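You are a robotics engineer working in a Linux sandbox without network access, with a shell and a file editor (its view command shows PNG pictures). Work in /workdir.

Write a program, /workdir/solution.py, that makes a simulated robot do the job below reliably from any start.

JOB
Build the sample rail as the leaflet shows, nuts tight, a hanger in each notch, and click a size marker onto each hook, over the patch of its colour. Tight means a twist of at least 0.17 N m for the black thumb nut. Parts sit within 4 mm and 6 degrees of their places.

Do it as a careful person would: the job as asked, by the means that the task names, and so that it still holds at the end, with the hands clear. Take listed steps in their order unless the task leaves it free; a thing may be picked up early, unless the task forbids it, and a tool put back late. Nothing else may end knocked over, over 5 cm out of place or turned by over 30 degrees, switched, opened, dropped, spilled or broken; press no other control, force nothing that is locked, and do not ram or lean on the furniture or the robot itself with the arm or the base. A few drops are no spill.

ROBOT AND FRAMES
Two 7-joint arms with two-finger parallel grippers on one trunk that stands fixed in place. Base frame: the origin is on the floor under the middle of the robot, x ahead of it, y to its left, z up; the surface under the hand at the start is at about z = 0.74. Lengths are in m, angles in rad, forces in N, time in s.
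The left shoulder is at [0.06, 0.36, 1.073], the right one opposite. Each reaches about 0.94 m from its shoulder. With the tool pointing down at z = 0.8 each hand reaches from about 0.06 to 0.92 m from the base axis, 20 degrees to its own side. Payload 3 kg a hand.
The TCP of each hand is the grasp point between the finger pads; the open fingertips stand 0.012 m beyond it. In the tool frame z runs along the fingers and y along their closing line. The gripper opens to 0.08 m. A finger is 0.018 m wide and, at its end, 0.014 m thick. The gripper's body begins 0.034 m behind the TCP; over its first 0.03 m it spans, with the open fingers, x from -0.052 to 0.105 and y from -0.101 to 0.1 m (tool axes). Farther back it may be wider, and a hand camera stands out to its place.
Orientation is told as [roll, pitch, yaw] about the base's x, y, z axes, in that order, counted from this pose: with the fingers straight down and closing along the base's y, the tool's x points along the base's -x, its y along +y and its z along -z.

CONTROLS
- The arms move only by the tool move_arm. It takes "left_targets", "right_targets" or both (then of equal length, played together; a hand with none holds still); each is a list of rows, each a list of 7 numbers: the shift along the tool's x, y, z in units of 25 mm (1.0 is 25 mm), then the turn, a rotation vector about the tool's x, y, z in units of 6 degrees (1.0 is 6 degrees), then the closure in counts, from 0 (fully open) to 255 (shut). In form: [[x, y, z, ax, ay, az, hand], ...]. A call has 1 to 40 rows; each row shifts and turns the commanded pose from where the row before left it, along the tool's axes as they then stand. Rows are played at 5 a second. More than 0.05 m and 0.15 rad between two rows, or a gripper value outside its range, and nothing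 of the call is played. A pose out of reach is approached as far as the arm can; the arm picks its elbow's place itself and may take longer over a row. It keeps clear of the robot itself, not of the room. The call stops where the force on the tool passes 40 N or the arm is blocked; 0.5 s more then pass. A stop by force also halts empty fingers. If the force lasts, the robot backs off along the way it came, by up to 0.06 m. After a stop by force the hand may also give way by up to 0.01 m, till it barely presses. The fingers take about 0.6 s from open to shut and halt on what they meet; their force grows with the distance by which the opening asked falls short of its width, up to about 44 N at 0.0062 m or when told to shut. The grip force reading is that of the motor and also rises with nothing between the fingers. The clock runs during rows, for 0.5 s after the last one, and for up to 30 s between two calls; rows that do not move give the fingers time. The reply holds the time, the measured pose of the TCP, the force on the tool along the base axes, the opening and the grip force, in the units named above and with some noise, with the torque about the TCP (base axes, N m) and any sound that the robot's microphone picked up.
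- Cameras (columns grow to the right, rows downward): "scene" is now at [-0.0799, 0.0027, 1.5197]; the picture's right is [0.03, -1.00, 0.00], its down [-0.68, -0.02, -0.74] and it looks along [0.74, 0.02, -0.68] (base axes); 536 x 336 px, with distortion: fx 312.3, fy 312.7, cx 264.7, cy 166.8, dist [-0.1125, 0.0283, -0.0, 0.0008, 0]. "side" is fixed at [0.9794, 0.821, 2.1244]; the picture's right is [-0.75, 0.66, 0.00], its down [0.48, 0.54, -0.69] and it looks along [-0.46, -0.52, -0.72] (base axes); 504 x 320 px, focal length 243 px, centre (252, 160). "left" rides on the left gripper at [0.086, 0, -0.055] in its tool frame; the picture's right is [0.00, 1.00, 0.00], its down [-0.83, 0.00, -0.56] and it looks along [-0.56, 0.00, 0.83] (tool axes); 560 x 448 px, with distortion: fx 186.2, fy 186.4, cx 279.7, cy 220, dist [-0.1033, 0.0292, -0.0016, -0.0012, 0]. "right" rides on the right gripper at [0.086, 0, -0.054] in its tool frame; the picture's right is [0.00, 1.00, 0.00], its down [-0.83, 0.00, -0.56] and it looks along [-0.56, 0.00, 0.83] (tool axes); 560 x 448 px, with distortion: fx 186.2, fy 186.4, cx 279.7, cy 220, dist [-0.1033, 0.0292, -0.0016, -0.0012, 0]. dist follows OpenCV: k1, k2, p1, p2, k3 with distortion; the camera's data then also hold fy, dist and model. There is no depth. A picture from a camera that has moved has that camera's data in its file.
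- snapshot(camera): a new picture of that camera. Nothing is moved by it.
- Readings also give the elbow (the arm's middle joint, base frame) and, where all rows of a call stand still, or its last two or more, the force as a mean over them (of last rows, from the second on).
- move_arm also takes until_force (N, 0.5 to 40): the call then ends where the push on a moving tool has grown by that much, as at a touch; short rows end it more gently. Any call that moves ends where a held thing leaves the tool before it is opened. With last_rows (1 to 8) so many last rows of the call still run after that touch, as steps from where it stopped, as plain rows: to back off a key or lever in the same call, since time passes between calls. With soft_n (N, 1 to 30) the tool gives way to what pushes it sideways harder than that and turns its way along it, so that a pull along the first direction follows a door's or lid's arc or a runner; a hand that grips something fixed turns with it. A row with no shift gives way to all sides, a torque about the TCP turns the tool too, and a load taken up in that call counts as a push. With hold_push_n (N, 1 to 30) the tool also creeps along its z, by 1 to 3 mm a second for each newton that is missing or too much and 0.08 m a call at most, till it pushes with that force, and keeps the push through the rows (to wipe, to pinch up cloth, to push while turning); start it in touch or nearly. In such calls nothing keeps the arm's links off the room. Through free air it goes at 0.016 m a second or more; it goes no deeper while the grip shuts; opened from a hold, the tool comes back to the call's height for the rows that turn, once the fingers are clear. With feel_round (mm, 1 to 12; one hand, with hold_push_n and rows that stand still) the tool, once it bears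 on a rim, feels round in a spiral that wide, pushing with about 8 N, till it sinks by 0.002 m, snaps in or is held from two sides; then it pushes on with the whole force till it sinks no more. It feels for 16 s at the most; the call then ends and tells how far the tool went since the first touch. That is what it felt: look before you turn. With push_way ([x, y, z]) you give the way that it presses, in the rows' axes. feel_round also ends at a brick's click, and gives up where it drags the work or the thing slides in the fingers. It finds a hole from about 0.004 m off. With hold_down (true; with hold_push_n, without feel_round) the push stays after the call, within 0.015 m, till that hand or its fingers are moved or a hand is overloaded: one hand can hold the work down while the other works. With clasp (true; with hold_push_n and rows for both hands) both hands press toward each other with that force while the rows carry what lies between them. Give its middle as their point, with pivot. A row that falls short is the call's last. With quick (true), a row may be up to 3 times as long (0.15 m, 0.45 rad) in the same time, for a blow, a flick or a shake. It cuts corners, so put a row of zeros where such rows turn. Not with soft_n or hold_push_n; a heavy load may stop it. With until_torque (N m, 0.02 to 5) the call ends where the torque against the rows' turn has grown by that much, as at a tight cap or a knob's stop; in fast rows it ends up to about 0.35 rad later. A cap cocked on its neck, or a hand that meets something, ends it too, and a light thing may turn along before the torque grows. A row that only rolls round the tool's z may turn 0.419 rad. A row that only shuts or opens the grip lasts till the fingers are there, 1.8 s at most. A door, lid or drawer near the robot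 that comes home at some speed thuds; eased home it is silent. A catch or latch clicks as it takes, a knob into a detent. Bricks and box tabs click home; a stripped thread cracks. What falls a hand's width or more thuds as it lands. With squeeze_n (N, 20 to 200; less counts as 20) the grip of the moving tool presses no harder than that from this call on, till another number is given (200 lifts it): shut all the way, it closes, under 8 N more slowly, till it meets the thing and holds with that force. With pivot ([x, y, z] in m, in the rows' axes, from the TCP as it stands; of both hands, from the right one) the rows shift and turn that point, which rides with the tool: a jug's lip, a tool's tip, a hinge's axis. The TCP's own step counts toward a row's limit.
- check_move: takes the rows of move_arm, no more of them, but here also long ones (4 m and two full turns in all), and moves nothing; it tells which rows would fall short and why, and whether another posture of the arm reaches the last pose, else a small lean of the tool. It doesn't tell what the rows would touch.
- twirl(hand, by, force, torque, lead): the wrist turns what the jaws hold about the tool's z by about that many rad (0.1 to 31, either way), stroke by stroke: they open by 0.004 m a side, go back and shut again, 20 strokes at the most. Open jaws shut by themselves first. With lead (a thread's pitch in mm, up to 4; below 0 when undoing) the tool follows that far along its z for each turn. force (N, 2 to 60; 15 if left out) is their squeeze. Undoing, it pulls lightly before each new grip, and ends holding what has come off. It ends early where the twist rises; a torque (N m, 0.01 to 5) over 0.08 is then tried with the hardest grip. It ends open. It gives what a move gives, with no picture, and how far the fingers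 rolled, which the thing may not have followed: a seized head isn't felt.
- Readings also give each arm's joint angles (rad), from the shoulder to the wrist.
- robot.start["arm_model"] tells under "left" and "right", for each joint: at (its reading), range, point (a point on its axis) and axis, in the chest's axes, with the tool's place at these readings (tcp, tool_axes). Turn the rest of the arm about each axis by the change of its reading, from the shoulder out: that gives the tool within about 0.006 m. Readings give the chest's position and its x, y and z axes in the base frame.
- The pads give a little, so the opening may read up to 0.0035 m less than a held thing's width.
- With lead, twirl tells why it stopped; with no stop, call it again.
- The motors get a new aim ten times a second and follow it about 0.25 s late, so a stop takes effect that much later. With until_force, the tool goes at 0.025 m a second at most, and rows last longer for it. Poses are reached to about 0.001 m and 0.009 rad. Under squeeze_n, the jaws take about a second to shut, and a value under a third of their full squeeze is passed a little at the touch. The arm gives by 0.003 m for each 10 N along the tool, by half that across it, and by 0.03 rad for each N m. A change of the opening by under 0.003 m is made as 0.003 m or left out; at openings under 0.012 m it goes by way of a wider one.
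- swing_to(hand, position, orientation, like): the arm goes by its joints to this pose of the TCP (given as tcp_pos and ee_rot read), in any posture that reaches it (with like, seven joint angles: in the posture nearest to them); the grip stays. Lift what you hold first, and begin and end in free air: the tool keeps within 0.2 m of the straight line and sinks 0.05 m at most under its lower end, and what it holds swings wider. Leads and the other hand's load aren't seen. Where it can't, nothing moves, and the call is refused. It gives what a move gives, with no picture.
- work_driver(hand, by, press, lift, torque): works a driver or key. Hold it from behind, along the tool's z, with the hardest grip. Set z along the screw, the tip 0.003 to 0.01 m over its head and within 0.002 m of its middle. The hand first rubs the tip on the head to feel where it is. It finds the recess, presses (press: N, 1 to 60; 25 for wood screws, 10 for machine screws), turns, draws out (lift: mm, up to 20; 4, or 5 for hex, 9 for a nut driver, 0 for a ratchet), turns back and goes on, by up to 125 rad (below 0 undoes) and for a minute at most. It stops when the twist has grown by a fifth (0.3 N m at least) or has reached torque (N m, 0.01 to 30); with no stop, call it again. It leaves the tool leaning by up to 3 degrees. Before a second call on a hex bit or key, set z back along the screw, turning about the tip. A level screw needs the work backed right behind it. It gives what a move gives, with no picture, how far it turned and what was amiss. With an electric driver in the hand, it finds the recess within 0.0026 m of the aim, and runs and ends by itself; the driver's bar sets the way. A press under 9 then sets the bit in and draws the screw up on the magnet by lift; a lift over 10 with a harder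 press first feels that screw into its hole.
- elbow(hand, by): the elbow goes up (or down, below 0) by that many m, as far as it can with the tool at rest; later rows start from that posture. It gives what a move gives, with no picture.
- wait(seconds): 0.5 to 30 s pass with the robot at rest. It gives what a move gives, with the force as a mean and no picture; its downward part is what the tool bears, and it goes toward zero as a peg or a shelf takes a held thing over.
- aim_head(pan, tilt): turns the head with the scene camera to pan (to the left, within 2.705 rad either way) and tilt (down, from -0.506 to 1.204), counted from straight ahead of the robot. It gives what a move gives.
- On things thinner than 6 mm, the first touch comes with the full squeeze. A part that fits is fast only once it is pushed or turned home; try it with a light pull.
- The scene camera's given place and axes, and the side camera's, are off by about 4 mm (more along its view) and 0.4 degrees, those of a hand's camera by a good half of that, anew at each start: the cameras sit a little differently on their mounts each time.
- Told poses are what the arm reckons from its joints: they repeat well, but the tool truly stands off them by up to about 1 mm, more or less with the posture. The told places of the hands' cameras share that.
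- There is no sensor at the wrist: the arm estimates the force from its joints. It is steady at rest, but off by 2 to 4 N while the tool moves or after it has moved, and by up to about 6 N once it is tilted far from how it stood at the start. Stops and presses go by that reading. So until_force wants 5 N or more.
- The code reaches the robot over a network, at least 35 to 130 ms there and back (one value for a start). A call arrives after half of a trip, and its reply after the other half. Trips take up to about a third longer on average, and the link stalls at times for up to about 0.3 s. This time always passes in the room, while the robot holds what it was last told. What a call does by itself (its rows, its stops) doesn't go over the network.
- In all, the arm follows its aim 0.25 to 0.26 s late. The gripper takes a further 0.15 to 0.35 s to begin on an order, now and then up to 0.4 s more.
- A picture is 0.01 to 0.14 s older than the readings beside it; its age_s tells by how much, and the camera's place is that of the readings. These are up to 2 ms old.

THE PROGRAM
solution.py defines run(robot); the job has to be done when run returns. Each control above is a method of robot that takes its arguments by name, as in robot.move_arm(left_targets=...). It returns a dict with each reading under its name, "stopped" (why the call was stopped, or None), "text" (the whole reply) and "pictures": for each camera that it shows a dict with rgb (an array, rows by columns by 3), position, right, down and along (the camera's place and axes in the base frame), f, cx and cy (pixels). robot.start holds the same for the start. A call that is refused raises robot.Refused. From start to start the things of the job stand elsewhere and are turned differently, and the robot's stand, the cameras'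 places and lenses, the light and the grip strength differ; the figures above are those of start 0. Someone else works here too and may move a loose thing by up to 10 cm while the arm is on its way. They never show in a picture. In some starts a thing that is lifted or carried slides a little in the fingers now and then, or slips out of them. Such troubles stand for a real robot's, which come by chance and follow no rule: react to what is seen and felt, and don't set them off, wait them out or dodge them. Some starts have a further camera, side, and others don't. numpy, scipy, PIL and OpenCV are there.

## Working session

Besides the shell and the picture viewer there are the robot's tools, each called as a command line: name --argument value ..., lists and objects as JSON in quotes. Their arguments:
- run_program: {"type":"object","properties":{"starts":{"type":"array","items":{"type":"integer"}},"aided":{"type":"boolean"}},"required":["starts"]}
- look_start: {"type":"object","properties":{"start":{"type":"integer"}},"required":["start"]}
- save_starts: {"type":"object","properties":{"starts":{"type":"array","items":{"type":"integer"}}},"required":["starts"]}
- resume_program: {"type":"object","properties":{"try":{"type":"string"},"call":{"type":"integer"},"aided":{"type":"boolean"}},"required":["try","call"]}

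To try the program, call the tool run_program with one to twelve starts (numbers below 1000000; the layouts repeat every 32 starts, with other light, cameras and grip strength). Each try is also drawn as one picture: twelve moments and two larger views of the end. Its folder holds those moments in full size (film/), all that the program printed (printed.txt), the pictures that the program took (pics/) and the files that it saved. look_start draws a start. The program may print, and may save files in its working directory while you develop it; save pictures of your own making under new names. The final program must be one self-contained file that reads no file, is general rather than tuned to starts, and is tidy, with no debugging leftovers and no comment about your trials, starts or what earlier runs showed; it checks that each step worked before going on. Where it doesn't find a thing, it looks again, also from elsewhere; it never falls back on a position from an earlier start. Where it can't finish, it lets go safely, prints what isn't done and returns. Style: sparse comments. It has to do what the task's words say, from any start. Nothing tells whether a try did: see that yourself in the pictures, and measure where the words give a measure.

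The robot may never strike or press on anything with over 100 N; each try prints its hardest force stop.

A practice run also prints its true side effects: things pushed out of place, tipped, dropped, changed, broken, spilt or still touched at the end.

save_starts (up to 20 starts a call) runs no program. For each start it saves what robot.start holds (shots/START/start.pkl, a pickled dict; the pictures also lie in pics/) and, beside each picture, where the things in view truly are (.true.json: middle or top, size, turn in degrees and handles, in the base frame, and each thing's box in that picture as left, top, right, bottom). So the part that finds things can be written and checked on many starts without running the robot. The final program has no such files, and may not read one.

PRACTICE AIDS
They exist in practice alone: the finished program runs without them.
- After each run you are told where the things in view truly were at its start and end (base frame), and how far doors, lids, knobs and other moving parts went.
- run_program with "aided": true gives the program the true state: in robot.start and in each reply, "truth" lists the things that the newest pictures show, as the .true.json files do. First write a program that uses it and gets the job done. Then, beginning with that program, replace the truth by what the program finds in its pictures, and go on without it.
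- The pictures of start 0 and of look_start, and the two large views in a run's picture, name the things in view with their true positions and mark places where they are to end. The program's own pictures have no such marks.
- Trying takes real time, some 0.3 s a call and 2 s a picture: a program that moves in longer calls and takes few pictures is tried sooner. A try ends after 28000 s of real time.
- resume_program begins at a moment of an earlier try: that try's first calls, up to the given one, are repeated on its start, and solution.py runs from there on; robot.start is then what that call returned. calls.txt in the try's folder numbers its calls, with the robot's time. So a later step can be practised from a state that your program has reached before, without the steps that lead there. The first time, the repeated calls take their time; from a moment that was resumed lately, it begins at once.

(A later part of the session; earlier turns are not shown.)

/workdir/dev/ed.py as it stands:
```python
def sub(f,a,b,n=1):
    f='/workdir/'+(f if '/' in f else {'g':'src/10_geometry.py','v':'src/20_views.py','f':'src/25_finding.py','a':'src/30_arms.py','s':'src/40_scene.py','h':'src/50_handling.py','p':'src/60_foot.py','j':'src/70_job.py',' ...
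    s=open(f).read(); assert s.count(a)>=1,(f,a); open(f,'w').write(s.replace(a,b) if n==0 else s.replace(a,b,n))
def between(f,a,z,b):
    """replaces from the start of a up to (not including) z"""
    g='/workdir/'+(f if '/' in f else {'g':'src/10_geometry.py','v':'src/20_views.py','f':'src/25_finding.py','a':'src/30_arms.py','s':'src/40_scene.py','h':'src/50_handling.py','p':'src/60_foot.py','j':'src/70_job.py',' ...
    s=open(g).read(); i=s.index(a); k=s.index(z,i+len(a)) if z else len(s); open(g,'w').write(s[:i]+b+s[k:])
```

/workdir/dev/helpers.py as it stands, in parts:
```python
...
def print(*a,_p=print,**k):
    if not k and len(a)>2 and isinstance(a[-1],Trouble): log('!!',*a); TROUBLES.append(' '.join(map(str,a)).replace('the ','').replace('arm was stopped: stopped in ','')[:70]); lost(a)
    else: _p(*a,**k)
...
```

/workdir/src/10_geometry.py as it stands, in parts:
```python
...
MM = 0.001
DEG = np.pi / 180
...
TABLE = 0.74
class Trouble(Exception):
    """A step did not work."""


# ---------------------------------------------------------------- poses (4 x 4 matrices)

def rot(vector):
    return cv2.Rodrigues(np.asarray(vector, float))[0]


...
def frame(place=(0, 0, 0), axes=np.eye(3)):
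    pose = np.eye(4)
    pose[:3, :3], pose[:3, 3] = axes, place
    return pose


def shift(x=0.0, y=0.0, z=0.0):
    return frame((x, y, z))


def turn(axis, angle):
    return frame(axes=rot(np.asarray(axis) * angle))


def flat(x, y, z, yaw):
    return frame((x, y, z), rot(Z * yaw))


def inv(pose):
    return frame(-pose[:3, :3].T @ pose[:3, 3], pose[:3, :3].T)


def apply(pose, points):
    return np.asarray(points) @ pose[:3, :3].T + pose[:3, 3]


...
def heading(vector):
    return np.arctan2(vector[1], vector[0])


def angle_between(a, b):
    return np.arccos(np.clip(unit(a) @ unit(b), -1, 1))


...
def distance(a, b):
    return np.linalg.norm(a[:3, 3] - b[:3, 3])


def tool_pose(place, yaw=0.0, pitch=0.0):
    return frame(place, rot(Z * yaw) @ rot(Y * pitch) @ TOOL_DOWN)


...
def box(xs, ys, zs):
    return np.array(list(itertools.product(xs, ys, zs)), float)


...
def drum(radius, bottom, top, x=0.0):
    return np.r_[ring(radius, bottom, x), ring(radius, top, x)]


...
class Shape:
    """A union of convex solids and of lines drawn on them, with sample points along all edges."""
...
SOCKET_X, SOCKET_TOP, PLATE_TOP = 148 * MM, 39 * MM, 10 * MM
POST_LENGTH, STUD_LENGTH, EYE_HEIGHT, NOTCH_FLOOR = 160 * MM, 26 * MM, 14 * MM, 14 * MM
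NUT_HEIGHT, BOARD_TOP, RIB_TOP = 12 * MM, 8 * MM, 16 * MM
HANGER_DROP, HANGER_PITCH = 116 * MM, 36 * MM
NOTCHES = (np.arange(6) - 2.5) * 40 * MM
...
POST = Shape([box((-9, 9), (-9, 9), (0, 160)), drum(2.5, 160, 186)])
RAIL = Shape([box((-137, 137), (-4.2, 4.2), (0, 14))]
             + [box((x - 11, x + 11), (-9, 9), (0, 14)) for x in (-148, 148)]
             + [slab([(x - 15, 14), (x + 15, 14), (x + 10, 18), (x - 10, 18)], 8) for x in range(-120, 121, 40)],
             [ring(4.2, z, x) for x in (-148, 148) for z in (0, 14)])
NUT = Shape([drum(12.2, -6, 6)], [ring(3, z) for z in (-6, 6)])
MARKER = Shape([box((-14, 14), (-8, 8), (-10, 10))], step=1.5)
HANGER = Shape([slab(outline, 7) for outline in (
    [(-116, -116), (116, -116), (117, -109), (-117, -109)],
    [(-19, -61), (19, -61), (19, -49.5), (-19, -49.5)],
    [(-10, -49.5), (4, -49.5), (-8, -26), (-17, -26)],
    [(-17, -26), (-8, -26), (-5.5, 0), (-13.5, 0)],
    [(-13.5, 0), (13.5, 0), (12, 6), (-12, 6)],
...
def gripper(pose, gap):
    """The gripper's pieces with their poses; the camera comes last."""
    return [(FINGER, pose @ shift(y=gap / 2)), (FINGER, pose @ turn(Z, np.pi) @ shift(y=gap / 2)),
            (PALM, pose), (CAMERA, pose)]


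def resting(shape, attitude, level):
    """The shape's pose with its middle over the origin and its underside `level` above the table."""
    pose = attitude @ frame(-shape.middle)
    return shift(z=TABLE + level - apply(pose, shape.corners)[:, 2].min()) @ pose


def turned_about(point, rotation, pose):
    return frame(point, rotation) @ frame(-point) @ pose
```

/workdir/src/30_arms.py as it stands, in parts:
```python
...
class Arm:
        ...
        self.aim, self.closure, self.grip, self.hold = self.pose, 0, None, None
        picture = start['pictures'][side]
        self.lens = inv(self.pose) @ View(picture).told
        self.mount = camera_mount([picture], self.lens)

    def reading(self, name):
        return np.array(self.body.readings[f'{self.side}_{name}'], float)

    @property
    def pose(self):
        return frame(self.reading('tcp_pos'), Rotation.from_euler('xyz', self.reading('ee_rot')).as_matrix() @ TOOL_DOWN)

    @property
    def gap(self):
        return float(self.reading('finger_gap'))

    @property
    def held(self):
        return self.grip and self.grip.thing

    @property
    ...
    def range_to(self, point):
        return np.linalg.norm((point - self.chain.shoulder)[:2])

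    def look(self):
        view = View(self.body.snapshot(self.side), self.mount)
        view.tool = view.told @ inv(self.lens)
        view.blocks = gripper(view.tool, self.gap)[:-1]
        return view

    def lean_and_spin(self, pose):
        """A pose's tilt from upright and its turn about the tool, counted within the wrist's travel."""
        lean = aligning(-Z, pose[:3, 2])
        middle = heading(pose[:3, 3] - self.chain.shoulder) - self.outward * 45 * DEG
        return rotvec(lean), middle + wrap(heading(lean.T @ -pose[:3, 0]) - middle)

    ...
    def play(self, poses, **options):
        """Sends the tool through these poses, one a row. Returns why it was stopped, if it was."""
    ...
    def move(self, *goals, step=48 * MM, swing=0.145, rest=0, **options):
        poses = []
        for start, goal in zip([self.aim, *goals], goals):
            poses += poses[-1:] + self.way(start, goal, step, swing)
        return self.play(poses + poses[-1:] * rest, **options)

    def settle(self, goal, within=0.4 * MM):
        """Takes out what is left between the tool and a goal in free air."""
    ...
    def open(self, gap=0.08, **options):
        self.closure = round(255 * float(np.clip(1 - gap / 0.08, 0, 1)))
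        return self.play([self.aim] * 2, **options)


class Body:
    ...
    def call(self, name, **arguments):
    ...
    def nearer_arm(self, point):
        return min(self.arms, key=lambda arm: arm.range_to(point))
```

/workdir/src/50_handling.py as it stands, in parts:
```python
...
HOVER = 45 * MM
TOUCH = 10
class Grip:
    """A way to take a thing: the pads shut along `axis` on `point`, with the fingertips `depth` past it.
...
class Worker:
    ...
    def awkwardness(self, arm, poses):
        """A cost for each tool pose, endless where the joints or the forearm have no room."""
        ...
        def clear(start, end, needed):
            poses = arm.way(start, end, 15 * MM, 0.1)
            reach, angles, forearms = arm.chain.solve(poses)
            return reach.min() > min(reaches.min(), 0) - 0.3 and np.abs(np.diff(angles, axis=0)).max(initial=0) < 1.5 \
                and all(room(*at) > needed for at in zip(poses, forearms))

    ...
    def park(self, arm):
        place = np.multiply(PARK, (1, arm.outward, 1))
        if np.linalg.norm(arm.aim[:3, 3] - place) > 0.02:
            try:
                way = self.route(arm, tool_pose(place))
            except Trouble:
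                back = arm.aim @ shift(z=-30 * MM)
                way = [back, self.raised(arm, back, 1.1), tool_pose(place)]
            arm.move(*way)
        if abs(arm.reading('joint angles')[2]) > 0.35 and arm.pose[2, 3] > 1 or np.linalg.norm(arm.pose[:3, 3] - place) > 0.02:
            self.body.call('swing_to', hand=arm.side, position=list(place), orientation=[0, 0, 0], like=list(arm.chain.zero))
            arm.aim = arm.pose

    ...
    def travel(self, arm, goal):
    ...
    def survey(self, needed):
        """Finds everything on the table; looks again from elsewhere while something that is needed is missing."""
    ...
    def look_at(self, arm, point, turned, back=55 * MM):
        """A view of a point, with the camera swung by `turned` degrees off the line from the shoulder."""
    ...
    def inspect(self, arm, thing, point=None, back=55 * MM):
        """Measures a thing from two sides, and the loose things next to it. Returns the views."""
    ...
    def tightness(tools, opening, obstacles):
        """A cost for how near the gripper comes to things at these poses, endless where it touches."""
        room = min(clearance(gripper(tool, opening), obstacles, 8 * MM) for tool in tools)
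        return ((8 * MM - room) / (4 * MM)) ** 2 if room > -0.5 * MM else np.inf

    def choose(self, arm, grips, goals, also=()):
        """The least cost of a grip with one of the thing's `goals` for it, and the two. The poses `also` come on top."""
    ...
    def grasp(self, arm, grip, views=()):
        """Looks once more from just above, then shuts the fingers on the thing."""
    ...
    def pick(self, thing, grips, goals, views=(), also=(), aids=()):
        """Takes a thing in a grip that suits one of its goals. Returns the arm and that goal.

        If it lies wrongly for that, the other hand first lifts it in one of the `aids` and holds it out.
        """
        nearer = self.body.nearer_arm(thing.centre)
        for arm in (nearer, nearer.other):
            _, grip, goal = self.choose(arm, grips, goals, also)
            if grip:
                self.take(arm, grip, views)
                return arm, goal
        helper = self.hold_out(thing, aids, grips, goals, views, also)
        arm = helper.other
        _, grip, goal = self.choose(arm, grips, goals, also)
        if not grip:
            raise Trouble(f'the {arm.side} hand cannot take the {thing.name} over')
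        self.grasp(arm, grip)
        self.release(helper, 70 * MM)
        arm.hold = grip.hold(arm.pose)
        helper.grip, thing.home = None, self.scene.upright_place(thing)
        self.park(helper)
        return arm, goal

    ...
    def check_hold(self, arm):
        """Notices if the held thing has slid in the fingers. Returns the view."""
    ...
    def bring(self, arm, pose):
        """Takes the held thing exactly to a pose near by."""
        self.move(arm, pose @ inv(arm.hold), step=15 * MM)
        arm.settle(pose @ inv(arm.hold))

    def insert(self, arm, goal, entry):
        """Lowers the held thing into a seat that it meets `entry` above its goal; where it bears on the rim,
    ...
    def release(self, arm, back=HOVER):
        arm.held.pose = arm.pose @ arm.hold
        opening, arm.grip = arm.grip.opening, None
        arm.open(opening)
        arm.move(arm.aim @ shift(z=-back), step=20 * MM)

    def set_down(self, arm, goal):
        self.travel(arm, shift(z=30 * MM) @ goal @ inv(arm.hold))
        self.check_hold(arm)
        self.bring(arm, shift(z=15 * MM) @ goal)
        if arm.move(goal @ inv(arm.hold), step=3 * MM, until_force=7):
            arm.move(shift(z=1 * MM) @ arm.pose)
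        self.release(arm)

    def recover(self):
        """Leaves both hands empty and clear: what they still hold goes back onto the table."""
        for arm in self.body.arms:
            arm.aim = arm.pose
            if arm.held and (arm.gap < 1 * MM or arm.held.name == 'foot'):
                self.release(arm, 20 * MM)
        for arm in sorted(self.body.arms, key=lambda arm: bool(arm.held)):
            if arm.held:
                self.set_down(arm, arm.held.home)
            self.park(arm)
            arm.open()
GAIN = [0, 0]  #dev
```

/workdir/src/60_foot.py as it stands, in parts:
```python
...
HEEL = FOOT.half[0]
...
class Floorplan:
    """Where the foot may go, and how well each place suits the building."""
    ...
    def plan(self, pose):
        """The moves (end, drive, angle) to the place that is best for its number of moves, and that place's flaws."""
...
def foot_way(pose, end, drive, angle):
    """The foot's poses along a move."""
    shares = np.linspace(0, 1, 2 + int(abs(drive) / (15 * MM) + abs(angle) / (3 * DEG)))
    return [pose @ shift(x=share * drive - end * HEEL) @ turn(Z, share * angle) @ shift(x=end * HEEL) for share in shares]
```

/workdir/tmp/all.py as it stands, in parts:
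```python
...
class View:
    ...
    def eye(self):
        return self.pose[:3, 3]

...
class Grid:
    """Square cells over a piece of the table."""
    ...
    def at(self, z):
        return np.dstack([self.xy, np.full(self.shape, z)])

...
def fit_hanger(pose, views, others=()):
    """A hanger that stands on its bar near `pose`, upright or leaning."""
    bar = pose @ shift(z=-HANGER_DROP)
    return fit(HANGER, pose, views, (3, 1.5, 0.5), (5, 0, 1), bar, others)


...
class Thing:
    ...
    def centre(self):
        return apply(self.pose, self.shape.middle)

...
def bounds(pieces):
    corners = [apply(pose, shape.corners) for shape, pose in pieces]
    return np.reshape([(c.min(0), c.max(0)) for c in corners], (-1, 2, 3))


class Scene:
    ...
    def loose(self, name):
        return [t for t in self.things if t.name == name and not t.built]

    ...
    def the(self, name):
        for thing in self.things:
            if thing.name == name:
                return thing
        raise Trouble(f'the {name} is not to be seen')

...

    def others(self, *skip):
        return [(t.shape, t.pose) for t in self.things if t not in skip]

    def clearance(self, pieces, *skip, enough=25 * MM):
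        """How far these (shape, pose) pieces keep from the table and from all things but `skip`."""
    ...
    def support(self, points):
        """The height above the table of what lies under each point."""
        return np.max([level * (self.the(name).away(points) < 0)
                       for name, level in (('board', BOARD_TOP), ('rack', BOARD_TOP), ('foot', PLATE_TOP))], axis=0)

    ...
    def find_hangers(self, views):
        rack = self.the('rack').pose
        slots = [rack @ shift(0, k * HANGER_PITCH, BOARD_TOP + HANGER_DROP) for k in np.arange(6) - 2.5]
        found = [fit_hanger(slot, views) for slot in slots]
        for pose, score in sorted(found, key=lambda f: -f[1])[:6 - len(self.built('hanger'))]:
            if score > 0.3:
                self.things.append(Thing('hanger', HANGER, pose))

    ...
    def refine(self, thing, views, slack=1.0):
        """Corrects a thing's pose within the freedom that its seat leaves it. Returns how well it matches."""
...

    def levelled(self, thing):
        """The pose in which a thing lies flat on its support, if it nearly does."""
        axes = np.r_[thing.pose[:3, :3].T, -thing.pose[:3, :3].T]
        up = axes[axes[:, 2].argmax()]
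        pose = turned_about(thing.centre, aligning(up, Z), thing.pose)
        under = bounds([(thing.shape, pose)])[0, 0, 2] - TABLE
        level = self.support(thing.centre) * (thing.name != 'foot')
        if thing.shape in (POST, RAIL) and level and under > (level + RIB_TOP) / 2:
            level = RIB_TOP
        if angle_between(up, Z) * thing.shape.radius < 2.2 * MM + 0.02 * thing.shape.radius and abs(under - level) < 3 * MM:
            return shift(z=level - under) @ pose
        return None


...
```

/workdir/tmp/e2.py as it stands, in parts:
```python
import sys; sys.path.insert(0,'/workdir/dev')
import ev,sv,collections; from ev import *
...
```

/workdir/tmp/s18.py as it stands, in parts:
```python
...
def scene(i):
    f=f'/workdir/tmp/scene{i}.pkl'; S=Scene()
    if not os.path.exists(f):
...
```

```bash
cd /workdir && cat > /tmp/e1.py <<'EOF'
import sys; sys.path.insert(0,'/workdir/dev')
from ed import *
sub('g','''    """A step did not work."""
''','''    """A step did not work."""


class Missing(Trouble):
    def __init__(self, thing):
        super().__init__(f'the {thing.name} is not where it should be')
        self.thing = thing
''')
sub('s','''    def others(self, *skip):''','''    @property
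    def slots(self):
        return [self.the('rack').pose @ shift(0, k * HANGER_PITCH, BOARD_TOP + HANGER_DROP) for k in np.arange(6) - 2.5]

    def others(self, *skip):''')
sub('s','''        rack = self.the('rack').pose
        slots = [rack @ shift(0, k * HANGER_PITCH, BOARD_TOP + HANGER_DROP) for k in np.arange(6) - 2.5]
        found = [fit_hanger(slot, views) for slot in slots]
''','''        found = [fit_hanger(slot, views) for slot in self.slots]
''')
sub('s','''    def levelled(self, thing):''','''    def upright_place(self, thing):
        """Where a thing that lay wrongly can be put down the right way up."""
        if thing.shape is HANGER:
            return max(self.slots, key=lambda slot: clearance([(HANGER, shift(z=0.03) @ slot)], self.others(thing), 0.04))
        level = bounds([(thing.shape, thing.home)])[0, 0, 2] - TABLE
        return flat(*apply(thing.home, thing.shape.middle)[:2], 0, heading(thing.home[:3, 0])) @ resting(thing.shape, np.eye(4), level)

    def levelled(self, thing):''')
sub('h','''        arm.hold = grip.hold(arm.pose)
        helper.grip, thing.home = None, self.scene.upright_place(thing)
''','''        thing.home = self.scene.upright_place(thing)
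''')
sub('h','''        if abs(arm.reading('joint angles')[2]) > 0.35 and arm.pose[2, 3] > 1 or np.linalg.norm(arm.pose[:3, 3] - place) > 0.02:
''','''        wound_up = abs(arm.reading('joint angles')[2]) > 0.35
        if arm.pose[2, 3] > 1 and (wound_up or np.linalg.norm(arm.pose[:3, 3] - place) > 0.02):
''')
between('h','''    def recover(self):''','GAIN = [0, 0]','''    def put_back(self, arm):
        """Returns the held thing to where it lay; if that has failed once, lowers it onto what is below."""
        home, arm.held.home = arm.held.home, None
        if home is None:
            arm.move(shift(z=TABLE - arm.aim[2, 3]) @ arm.aim, step=5 * MM, until_force=7)
            self.release(arm)
        else:
            goals = [turned_about(apply(home, arm.held.shape.middle), rot(Z * yaw), home) for yaw in (0, np.pi)]
            self.set_down(arm, goals[np.argmin(self.awkwardness(arm, [goal @ inv(arm.hold) for goal in goals]) + (0, 2))])

    def recover(self):
        """Leaves both hands empty and clear."""
        for arm in self.body.arms:
            arm.aim = arm.pose
            if arm.held and (arm.gap < 1 * MM or arm.held.name == 'foot'):
                self.release(arm, 20 * MM)
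        for arm in sorted(self.body.arms, key=lambda arm: bool(arm.held)):
            if arm.held:
                self.put_back(arm)
            self.park(arm)
            arm.open()
''')
EOF
python /tmp/e1.py
cat > src/70_job.py <<'EOF'


# ---------------------------------------------------------------- the job

SOCKETS = {1: -SOCKET_X, 2: SOCKET_X}
POST_SEAT, NUT_ENTRY, MARKER_SEAT, MARKER_ENTRY = 9 * MM, 6 * MM, 16 * MM, 7 * MM
RAIL_HEIGHT = TABLE + POST_SEAT + POST_LENGTH
THREADED, TWIST = 24 * MM, 0.25
TRIES = 8


def spun(pose, count, cost=0.0):
    return [(cost, pose @ turn(Z, k * 2 * np.pi / count)) for k in range(count)]


def tilts(low, high, ease, best=0):
    return [(tilt, abs(abs(tilt) - best) / ease) for tilt in range(low, high + 1, 10)]


def bar_grips(thing, points, faces, depth, leans, up=None):
    """Grips across a bar; `points` pairs places (mm) with their costs, `faces` axes with the widths along them."""
    return [Grip(thing, np.multiply(point, MM), sign * axis, width * MM, depth * MM, tilt, cost + extra, up)
            for axis, width in faces if up is not None or abs(thing.pose[2, :3] @ axis) < 0.6
            for sign in (-1, 1) for point, cost in points for tilt, extra in leans]


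class Job(Worker):
    """The steps of the leaflet. `done` holds the part of each finished step."""

    def __init__(self, robot):
        super().__init__(robot)
        self.done = {}

    def to_do(self):
        notches = range(6)
        if ('rail',) in self.done:
            notches = sorted(notches, key=lambda k: self.notch(k)[1, 3])
        steps = [('foot',), *(('post', n) for n in SOCKETS), ('rail',), *((kind, n) for n in SOCKETS for kind in ('nut', 'tight nut')),
                 *(('hanger', k) for k in notches), *(('marker', k) for k in notches), ('review',)]
        return [step for step in steps if step not in self.done]

    def perform(self, step):
        work = {'foot': self.place_foot, 'post': self.set_post, 'rail': self.lay_rail, 'nut': self.set_nut,
                'tight nut': self.tighten, 'hanger': self.hang, 'marker': self.mark, 'review': self.review}[step[0]]
        self.done[step] = work(*step[1:])

    def build(self):
        """Works through the steps. After any trouble it clears the hands and surveys the table anew."""
        troubles, lost_track = collections.Counter(), True
        while self.to_do():
            step = self.to_do()[0]
            try:
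                if lost_track:
                    self.recover()
                    self.survey()
                self.perform(step)
                self.failed, lost_track = [], False
            except Trouble as trouble:
                print(*step, '-', trouble)
                self.failed.append(self.bound_for)
                troubles[step], lost_track = troubles[step] + 1, True
                if troubles[step] == TRIES:
                    return
                if isinstance(trouble, Missing) and trouble.thing.built:
                    trouble.thing.built = False
                    self.done = {s: part for s, part in self.done.items() if part is not trouble.thing}

    def fetch(self, name, seat):
        """The handiest loose part of that name, with the nearer arm."""
        def cost(thing):
            failures = sum(np.linalg.norm(f[:2, 3] - thing.centre[:2]) < 0.03 for f in self.failed)
            return np.linalg.norm(thing.centre - seat[:3, 3]) + 0.3 * (thing.stands + failures)

        if not self.scene.loose(name):
            raise Trouble(f'no {name} is to be seen')
        thing = min(self.scene.loose(name), key=cost)
        return thing, self.body.nearer_arm(thing.centre)

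    def accept(self, arm, thing, seat, within=4 * MM):
        """Counts a part as built if it is seen in its seat, at a glance or from two sides."""
        thing.built, place = True, apply(seat, thing.shape.middle)
        for sides in ((), (35, -35)):
            thing.pose = seat
            views = [self.look_at(arm, seat[:3, 3] if thing.shape is HANGER else place, turned) for turned in sides] or [arm.look()]
            if self.scene.refine(thing, views, 2) > 0.33 and np.abs(thing.centre - place).max() < within:
                return thing
        raise Missing(thing)

    def found_seated(self, name, shape, seat):
        """A part that is missing from the table may sit in its seat already."""
        if self.scene.lacks(name):
            thing = Thing(name, shape, seat)
            self.scene.things.append(thing)
            try:
                return self.accept(self.body.nearer_arm(thing.centre), thing, seat)
            except Missing:
                self.scene.things.remove(thing)
        return None

    def deliver(self, arm, goal, entry):
        thing = arm.held
        self.travel(arm, shift(z=entry + 20 * MM) @ goal @ inv(arm.hold))
        self.check_hold(arm)
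        self.insert(arm, goal, entry)
        self.release(arm, 60 * MM)
        return self.accept(arm, thing, goal)

    def place_foot(self):
        foot = self.scene.the('foot')
        floorplan = Floorplan(self.scene, self.body.arms)
        for _ in range(20):
            moves, _ = floorplan.plan(foot.pose)
            if not moves:
                return foot
            self.walk(foot, *moves[0])
        raise Trouble('the foot does not come into place')

    def walk(self, foot, end, drive, angle):
        """Lifts one end of the foot a little by its socket and moves it."""
        socket, others = np.array([end * SOCKET_X, 0, SOCKET_TOP]), self.scene.others(foot)
        grips = bar_grips(foot, [(socket / MM, 0)], [(X, 27), (Y, 27)], 23, [(t, abs(t) / 30) for t in (0, -15, 15, -28, 28)])
        for share in (1, 0.6, 0.3):
            way, options = foot_way(foot.pose, end, share * drive, share * angle), []
            for arm, grip in itertools.product(self.body.arms, grips):
                tools = [pose @ inv(foot.pose) @ grip.pose for pose in (*way[::4], way[-1])]
                if np.abs(np.diff([arm.lean_and_spin(tool)[1] for tool in tools])).max() < 1:
                    cost = grip.cost + self.awkwardness(arm, tools).max()
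                    if cost < np.inf:
                        options.append((cost + self.tightness(tools, 0.045, others), arm, grip))
            cost, arm, grip = min(options, key=lambda option: option[0], default=(np.inf, None, None))
            if cost < np.inf:
                break
        else:
            raise Trouble('no grip on the foot will do')
        grip.opening = 0.045
        self.grasp(arm, grip)
        way, hand = foot_way(foot.pose, end, share * drive, share * angle), inv(foot.pose) @ arm.aim
        half, lifted = (shift(-end * HEEL) @ turn(Y, -end * tilt * DEG) @ shift(end * HEEL) @ hand for tilt in (1.4, 2.8))
        stopped = arm.play([way[0] @ half, way[0] @ lifted, *(pose @ lifted for pose in way)])
        arm.move(arm.aim @ inv(lifted) @ hand, step=4 * MM)
        arm.hold = inv(arm.pose) @ flat(*(arm.pose @ arm.hold)[:2, 3], TABLE, heading((arm.pose @ arm.hold)[:3, 0]))
        self.release(arm)
        view = self.look_at(arm, apply(foot.pose, socket / 3), 0, 0.12)
        if stopped or self.scene.refine(foot, [view], 3) < 0.3:
            raise Trouble('the foot did not follow')

    def set_post(self, number):
        foot = self.scene.the('foot')
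        socket = apply(foot.pose, (SOCKETS[number], 0, SOCKET_TOP))
        self.inspect(self.body.nearer_arm(socket), foot, socket)
        seat = foot.pose @ shift(SOCKETS[number], 0, POST_SEAT)
        if seated := self.found_seated('post', POST, seat):
            return seated
        post, arm = self.fetch('post', seat)
        views = self.inspect(arm, post, apply(post.pose, Z * 0.11), 0.08)
        grips = bar_grips(post, [(Z * 146, 0), (Z * 120, 1), (Z * 95, 2)], [(X, 18), (Y, 18)], 8, tilts(-30, 30, 15, 10))
        return self.deliver(*self.pick(post, grips, lambda grip: spun(seat, 4), views), SOCKET_TOP - POST_SEAT)

    def stud(self, number):
        """The tip of a post's stud, measured anew."""
        post, tip = self.done['post', number], Z * (POST_LENGTH + STUD_LENGTH)
        self.inspect(self.body.nearer_arm(post.centre), post, apply(post.pose, tip), 45 * MM)
        return apply(post.pose, tip)

    def lay_rail(self):
        first, second = map(self.stud, SOCKETS)
        seat = flat(*(first + second)[:2] / 2, RAIL_HEIGHT, heading(second - first))
        if seated := self.found_seated('rail', RAIL, seat):
            return seated
        rail, arm = self.fetch('rail', seat)
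        views = self.inspect(arm, rail, back=0.1)
        leans = tilts(-30, 30, 20)

        def grips(places, cost=0.0):
            return [grip for face, z in (((Y, 8.4), 7), ((Z, 18), 9)) for grip in bar_grips(
                rail, [((x, 0, z), cost + abs(x) / 30) for x in places], [face], 3.5, leans)]

        from_top = bar_grips(rail, [((x, 0, 7), 1 + abs(x) / 30) for x in (0, -30, 30)], [(Y, 8.4)], 4, leans, Z)
        arm, goal = self.pick(rail, from_top + grips((0, -40, 40)) * bool(rail.pose[2, 2] > -0.5), lambda grip: spun(seat, 2), views,
                              aids=grips((-80, -40, 40, 80)))
        return self.deliver(arm, goal, STUD_LENGTH)

    def set_nut(self, number):
        seat = flat(*self.stud(number)[:2], RAIL_HEIGHT + STUD_LENGTH + NUT_HEIGHT / 2 - NUT_ENTRY, 0)
        if seated := self.found_seated('nut', NUT, shift(z=-NUT_ENTRY / 2) @ seat):
            return seated
        nut, arm = self.fetch('nut', seat)
        views = self.inspect(arm, nut)
        axes = [rot(Z * angle * DEG) @ X for angle in range(0, 360, 15)]
        grips = [Grip(nut, np.zeros(3), axis, 24 * MM, 4.5 * MM, tilt, abs(tilt) / 25 + 30 * (nut.pose[2, :3] @ axis) ** 2)
                 for axis in axes if abs(nut.pose[2, :3] @ axis) < 0.4 for tilt in (0, -15, 15, -30, 30, -42, 42)]
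        return self.deliver(*self.pick(nut, grips, lambda grip: spun(seat, 12) + spun(seat @ turn(X, np.pi), 12), views), NUT_ENTRY)

    def tighten(self, number):
        nut = self.done['nut', number]
        arm = self.body.nearer_arm(nut.centre)
        self.inspect(arm, nut, back=45 * MM)
        seat = flat(*nut.centre[:2], RAIL_HEIGHT + EYE_HEIGHT + NUT_HEIGHT / 2, 0)
        height = np.clip(nut.centre[2] - seat[2, 3], 0, NUT_ENTRY) + 9 * MM
        tool = tool_pose(seat[:3, 3] + Z * height, heading(nut.centre - arm.chain.shoulder))
        arm.open(0.036)
        self.travel(arm, shift(z=30 * MM) @ tool)
        self.move(arm, tool, step=5 * MM, until_force=TOUCH)
        arm.settle(tool)
        for _ in range(6):
            stopped = self.body.call('twirl', hand=arm.side, by=31, force=15, torque=TWIST, lead=1.0)['stopped']
            arm.aim = arm.pose
            if stopped:
                break
        self.move(arm, shift(z=HOVER) @ arm.aim, step=20 * MM)
        if 'rose to the torque' not in str(stopped):
            raise Trouble(f'the nut is not tight: {stopped}')
        return self.accept(arm, nut, seat, 2.5 * MM)

    def notch(self, number):
        """A hanger's pose in a notch; its hook opens away from the patches."""
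        rail = self.done['rail',].pose
        rail = rail @ turn(Z, np.pi * (rail[:3, 0] @ self.scene.the('foot').pose[:3, 0] < 0))
        return rail @ shift(NOTCHES[number], 0, NOTCH_FLOOR) @ turn(Z, 90 * DEG)

    def hang(self, number):
        """Threads a hanger under the rail at a free notch that the arm reaches, and slides it along to its own."""
        rail = self.done['rail',]
        rail_views = self.inspect(self.body.nearer_arm(rail.centre), rail, back=0.08)
        seat = self.notch(number)
        if seated := self.found_seated('hanger', HANGER, seat):
            return seated
        hanger, arm = self.fetch('hanger', seat)
        views = () if hanger.stands else self.inspect(arm, hanger, back=0.1)
        entries = [(0.1 * abs(k - number), self.notch(k) @ shift(-85 * MM, 0, THREADED) @ turn(Y, 30 * DEG)) for k in range(6)
                   if not any(('hanger', j) in self.done for j in range(min(k, number), max(k, number) + 1))]
        grips = bar_grips(hanger, [((0, 0, 0), 0)], [(Y, 7)], 2, tilts(-20, 20, 15), Z)
        aids = bar_grips(hanger, [((x, 0, -112.5), abs(x) / 100) for x in (0, -40, 40, -70, 70)], [(Z, 7)], 2.5, tilts(-40, 40, 20))
        arm, entry = self.pick(hanger, grips, lambda grip: entries, views, [shift(z=8 * MM) @ seat], aids)
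        self.travel(arm, entry @ inv(arm.hold))
        way_in = [entry, entry @ turn(Y, -30 * DEG) @ shift(40 * MM), seat @ shift(-45 * MM, 0, THREADED)]
        try:
            self.move(arm, *(pose @ inv(arm.hold) for pose in way_in), step=25 * MM, rest=2)
            self.scene.refine(rail, [*rail_views, self.check_hold(arm)])
            self.hook_on(arm, self.notch(number))
        except Trouble:
            if arm.gap > 1 * MM:
                arm.move(*(pose @ inv(arm.hold) for pose in (seat @ shift(-6 * MM, 0, THREADED), *way_in[::-1])), step=15 * MM)
            raise
        self.release(arm)
        return self.accept(arm, hanger, seat, 6 * MM)

    def hook_on(self, arm, seat):
        self.bring(arm, seat @ shift(-25 * MM, 0, THREADED))
        way = [seat @ shift(x * MM, 0, z) @ inv(arm.hold) for x, z in ((-6, THREADED), (0, 15 * MM), (0, 8 * MM))]
        if arm.move(*way, step=4 * MM, until_force=8):
            if distance(arm.pose, way[-1]) > 7 * MM or arm.gap < 1 * MM:
                raise Trouble('the hanger does not go into its notch')
            arm.move(shift(z=1 * MM) @ arm.pose)

    def free_spots(self, arm, marker):
        """Places on the table or the board where a leaning hand can set a marker down and take it again."""
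        room, others, spots = Shape([drum(30, 2, 30)], step=6), self.scene.others(marker), []
        low, high = self.scene.the('board').centre[1] - 0.1, self.scene.the('rack').centre[1]
        for place in Grid((self.scene.front + 0.06, low), (0.85, high), 0.025).at(TABLE).reshape(-1, 3):
            levels = self.scene.support(place + box((-22, 22), (-22, 22), (0,)) * MM)
            place[2] += levels.max()
            if 0.45 < arm.range_to(place) < 0.76 and not np.ptp(levels) and clearance([(room, frame(place))], others) > 1 * MM:
                spots.append(place)
        tools = [tool_pose(place + Z * 15 * MM, heading(place - arm.chain.shoulder), pitch * DEG) for place in spots for pitch in (-30, 0, 40)]
        costs = self.awkwardness(arm, tools) + [self.tightness([tool], 0.04, others) for tool in tools] if tools else []
        costs = np.minimum(costs, 4).reshape(-1, 3) @ (2, 2, 1) + [2 * np.linalg.norm(place - marker.centre) for place in spots]
        return [spots[k] for k in np.argsort(costs)[:9:3]]

    def turnings(self, arm, grip, spots):
        """Poses to let a marker go in, so that it comes to stand more upright than it does, with their costs.

        One that is left lying should point its top at the arm, for the next turn.
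        """
        hold, attitudes = grip.hold(grip.pose), []
        for tilt in range(-30, 51, 5):
            tool = tool_pose((0, 0, 0), 0, tilt * DEG)
            up = (tool @ hold)[2, :3]
            side = np.abs(up).argmax()
            topple = angle_between(np.abs(up), np.eye(3)[side]) / DEG
            turns_left = 1 if side < 2 else 0 if up[2] > 0 else 2
            lowest = bounds([(MARKER, tool @ hold), *gripper(tool, grip.opening)[:2]])[:, 0, 2]
            if topple < 26:
                fall = (lowest[0] - lowest.min()) / (3 * MM)
                attitudes.append((20 * turns_left + (topple / 15) ** 2 + (tilt / 50) ** 2 + fall ** 2, turns_left,
                                  shift(z=1 * MM - lowest.min()) @ tool @ hold))
        options = []
        for (cost, turns_left, attitude), spot in itertools.product(sorted(attitudes, key=lambda a: a[0])[:2], spots):
            facing = heading(arm.chain.shoulder - spot) - heading(attitude[:3, 2])
            options += [(cost + (turns_left == 1) * (yaw / 30) ** 2, flat(*spot, facing + yaw * DEG) @ attitude) for yaw in range(-180, 180, 45)]
        return options

    def mark(self, number):
        hanger, colour = self.done['hanger', number], self.scene.patches[number]
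        faces = [(Y, 16), (X, 28)]

        def seat():
            return flat(*apply(hanger.pose, Z * MARKER_SEAT), heading(hanger.pose[:3, 0]))

        def goals(grip):
            return spun(seat(), 2, grip.width / 0.012)

        if seated := self.found_seated(colour, MARKER, seat()):
            self.tap(self.body.nearer_arm(seated.centre), seated)
            return seated
        for _ in range(6):
            marker, arm = self.fetch(colour, seat())
            views = self.inspect(arm, marker)
            grips = bar_grips(marker, [((0, 0, 0), 0)], faces, 6.5, tilts(-40, 40, 20))
            grips = [g for g in grips if g.hold(g.pose)[2, 2] < -np.cos(22 * DEG)]
            if any(self.choose(hand, grips, goals)[1] for hand in self.body.arms):
                break
            spots = self.free_spots(arm, marker)
            grips = bar_grips(marker, [((0, 0, 2), 0)], [*faces, (Z, 20)], 6.5, [(t, (t / 45) ** 2) for t in range(-30, 51, 10)])
            self.set_down(*self.pick(marker, grips, lambda grip: self.turnings(arm, grip, spots), views))
        else:
            raise Trouble('the marker does not come to stand upright')
        hook_views = self.inspect(arm, hanger, hanger.pose[:3, 3], 45 * MM)
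        arm, goal = self.pick(marker, grips, goals, views)
        self.travel(arm, shift(z=35 * MM) @ goal @ inv(arm.hold))
        flip = inv(seat()) @ goal
        self.scene.refine(hanger, [*hook_views, self.check_hold(arm)])
        self.body.heard = ''
        goal = self.insert(arm, seat() @ flip, MARKER_ENTRY)
        self.press(arm, goal @ inv(arm.hold), 19)
        self.release(arm, 30 * MM)
        marker.built = True
        if 'snap' not in self.body.heard:
            self.tap(arm, marker)
        arm.open()
        return self.accept(arm, marker, seat(), 3 * MM)

    def tap(self, arm, marker):
        """Presses a marker home with the shut fingertips."""
        top = marker.centre + Z * (MARKER.half[2] + 12 * MM)
        tools = [tool_pose(top, heading(marker.pose[:3, 0]) + yaw * DEG, pitch * DEG) for yaw in range(0, 360, 90) for pitch in (0, -10, 10)]
        tool = tools[np.argmin(self.awkwardness(arm, tools) + [0, 1, 1] * 4)]
        arm.open(0)
        self.travel(arm, shift(z=20 * MM) @ tool)
        self.body.heard = ''
        self.press(arm, tool, 30)
        self.move(arm, shift(z=30 * MM) @ arm.aim, step=20 * MM)

    def press(self, arm, tool, force):
        """Presses down at about this tool pose till a snap is heard or the force is reached, then eases off."""
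        if 'snap' not in self.body.heard:
            arm.move(shift(z=-1 * MM) @ tool, step=2.5 * MM, until_force=8)
        for _ in range(14):
            missing = force - arm.reading('ft_force')[2]
            if 'snap' in self.body.heard or missing < 1:
                break
            if arm.move(shift(z=-np.clip(missing / 2.5, 1, 2.5) * MM) @ arm.aim, rest=1):
                break
        arm.move(arm.pose, step=5 * MM)

    def review(self):
        """Looks whether all hangers and markers still sit as they should."""
        rail = self.done['rail',]
        arm = self.body.nearer_arm(rail.centre)
        self.inspect(arm, rail, back=0.08)
        for number in range(6):
            hanger = self.accept(arm, self.done['hanger', number], self.notch(number), 6 * MM)
            self.accept(arm, self.done['marker', number], hanger.pose @ shift(z=MARKER_SEAT), 3 * MM)


def run(robot):
    job = Job(robot)
    job.build()
    for _ in range(3):
        try:
            job.recover()
            break
        except Trouble as trouble:
            print('Clearing the hands -', trouble)
    if job.to_do():
        print('Not done:', ', '.join(' '.join(map(str, step)) for step in job.to_do()))
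EOF
grep -h "press\|DROP" runs/019*/log.txt | head -70 | cut -c1-210
```

```text
1136#506p107   press 19 [-0.4 -0.   0.2] [-2.3  0.1  1.7] heard: snap
1205#555p117   press 19 [1.1 1.1 1.2] [-1.6 -0.5  1.8] 
1218#567p117   press 30 [ 0.5 -0.2 -0.8] [-1.7  0.2  0.7] heard: snap
1444#704p153   press 19 [ 1.1  0.2 -0.2] [-1.6  0.8  1.7] heard: snap
1519#756p163   press 19 [-0.5  0.1  5.2] [-1.4  1.6  0.2] 
1591#801p173   press 19 [1.3 0.5 5.6] [-1.9  1.   1.2] 
1660#843p183   press 19 [0.8 0.1 4.8] [-0.6  1.2  1.4] 
1681#863p183   press 30 [  0.7   0.7 -20. ] [-2.1  1.1  3.9] heard: thud, thud, thud, thud
1844#958p208   press 19 [ 0.6  0.4 -0.6] [-1.6 -0.5  2. ] heard: snap
1880#987p213   press 19 [ 0.3  0.4 -0.5] [-1.6  1.8  1.6] heard: snap
1115#452p104   DROP hanger from [746.1, 255.8, 862.8] [0.0, 0.0, -0.6] at [745.2, 255.5, 887.6] [0.1, -0.0, -0.4] truth [([745, 435, 812], -1.0, 0), ([745, 399, 812], -1.0, 0), ([744, 363, 812], -1.0, 0), ([744
278#165p42   DROP nut from [865.9, -333.1, 754.0] [0.0, -0.0, -0.0] at [865.9, -333.5, 779.6] [-0.1, -0.0, -0.0] truth [([866, -334, 754], -61.0, 0), ([830, -489, 748], 21.0, 21)]
1113#419p102   DROP hanger from [711.3, 432.4, 863.8] [0.1, -0.0, 2.8] at [711.2, 432.4, 888.8] [0.0, -0.0, 3.0] truth [([711, 468, 812], 3.0, 0), ([712, 432, 813], 3.0, 0), ([616, 96, 873], -179.0, 0), ([617, 
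1276#515p122   press 19 [ 2.   0.6 -0.2] [ 0.3  0.  -0.1] heard: snap
1342#563p132   press 19 [ 0.9  0.7 -0.5] [-0.2 -0.6  1.5] heard: snap
1383#592p137   press 19 [ 1.2  0.4 -0.4] [-0.4 -0.3  2.1] heard: snap
1420#619p142   press 19 [ 1.6 -0.2  0.5] [-0.6 -0.2 -0.5] heard: snap
1490#668p152   press 19 [0.9 0.4 0.4] [0.7 0.4 0.4] heard: snap
1599#735p166   press 19 [0.4 1.3 1.4] [-0.2 -1.4  2.3] 
1612#747p166   press 30 [-0.2  0.2 -0.9] [ 0.4 -0.1  0.8] heard: snap
942#380p84   press 19 [0.7 0.3 0.7] [ 1.3 -1.8  1.1] heard: snap
1062#467p104   press 19 [0.4 1.4 0.6] [ 0.6 -0.3  0.6] heard: snap
1104#498p109   press 19 [ 0.8 -0.2 -0.2] [0.1 0.7 0. ] heard: snap
1202#562p123   press 19 [ 1.1 -0.1  0.8] [ 0.6 -1.1 -1. ] heard: snap
1270#610p133   press 19 [0.2 0.6 2.3] [ 0.4 -1.4  3.1] 
1282#621p133   press 30 [ 0.1  0.4 -1. ] [ 1.1 -1.2 -0.1] heard: snap
1318#648p138   press 19 [1.1 2.2 1.2] [ 0.4  0.  -0.4] heard: snap
1124#469p103   press 19 [ 1.5  0.6 -0.5] [ 3.  -3.   4.5] heard: snap
1326#581p134   press 19 [1.  0.4 6.1] [ 0.3 -2.   3.7] 
1435#637p150   press 19 [ 0.9  0.7 -0.2] [ 1.5 -4.   5.3] heard: snap
1522#687p160   press 19 [0.7 1.  0.8] [ 0.9 -2.1  5.8] 
1533#697p160   press 30 [ 1.   0.2 -0.5] [ 2.7 -3.   5. ] heard: snap
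1599#745p170   press 19 [ 0.3  1.7 -0.4] [ 1.5 -2.   3.1] heard: snap
1704#814p185   press 19 [ 0.9  0.5 -0.2] [ 1.9 -2.8  1.9] heard: snap
1778#860p195   press 19 [ 0.5  0.2 -0.6] [ 0.8 -1.3  4.5] heard: snap
1276#452p97   press 19 [0.4 1.  0.7] [ 0.3 -0.4  0.7] heard: snap
1406#540p117   press 19 [ 1.2 -0.2  0.6] [ 0.3 -0.2 -0.2] heard: snap
1444#565p122   press 19 [1.2 0.2 0.7] [ 0.6 -0.1  2.6] heard: snap
2436#1168p278   press 19 [-0.   0.8  0.7] [-1.8 -1.8  0.5] heard: snap
2508#1216p288   press 19 [ 1.2 -0.5  1.2] [-1.8 -0.7  0. ] heard: snap
595#234p60   DROP nut from [843.4, -391.3, 754.0] [-0.0, -0.0, 0.0] at [844.7, -390.7, 793.1] [0.2, 0.2, 0.1] truth [([628, 88, 929], -101.0, 0), ([875, -398, 754], 143.0, 180)]
1084#527p135   press 19 [ 1.5  0.7 -0.1] [-0.9  0.6  0.3] 
1096#538p135   press 30 [1.7 0.4 0.2] [1.1 0.4 0.2] heard: snap
1223#623p154   press 19 [1.1 0.6 5.4] [ 2.3  0.3 -1.8] 
1294#665p164   press 19 [0.4 0.6 5.8] [2.4 0.5 0.6] 
1402#722p180   press 19 [ 0.9  0.5 -1.3] [1.6 0.7 0. ] heard: snap
1465#763p191   DROP red from [625.4, -443.7, 756.0] [-90.0, 0.0, -179.9] at [675.2, -367.0, 932.4] [-49.0, 24.8, -130.3] truth [([783, -363, 756], 41.0, 90)]
1594#838p210   press 19 [ 1.   0.3 -0.6] [-0.1  0.7  0.2] heard: snap
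1710#917p230   DROP purple from [620.1, -462.9, 758.0] [0.0, -0.0, 89.8] at [628.0, -356.5, 947.0] [0.5, 0.2, 115.3] truth [([624, -402, 758], 107.0, 0)]
1769#951p239   press 19 [ 1.4  0.7 -0.9] [0.6 0.2 1.9] heard: snap
1805#972p245   DROP blue from [895.3, -425.1, 756.0] [-90.0, 0.0, 121.4] at [647.6, -244.2, 929.7] [-90.3, -5.2, -136.1] truth []
1902#1030p259   press 19 [ 1.7  0.4 -0.9] [0.6 1.1 1.8] heard: snap
1972#1079p269   press 19 [2.3 0.9 0. ] [1.1 0.6 3.1] 
1984#1090p269   press 30 [ 1.8  0.1 -0.8] [1.5 3.1 2.1] heard: snap
1081#439p98   press 19 [-0.6  0.2 -0.3] [-0.1  0.8  2.4] heard: snap
1152#487p108   press 19 [ 2.3 -0.1  0.1] [-0.6  0.   4.4] heard: snap
2136#1090p263   press 19 [ 0.7  0.9 -0. ] [-1.  -0.4  2.9] heard: snap
2460#1279p318   press 19 [2.1 0.6 0.2] [-2.   0.7  3.8] heard: snap
2497#1308p323   press 19 [ 1.4 -0.1 -0. ] [-1.2 -0.2  4.4] heard: snap
```

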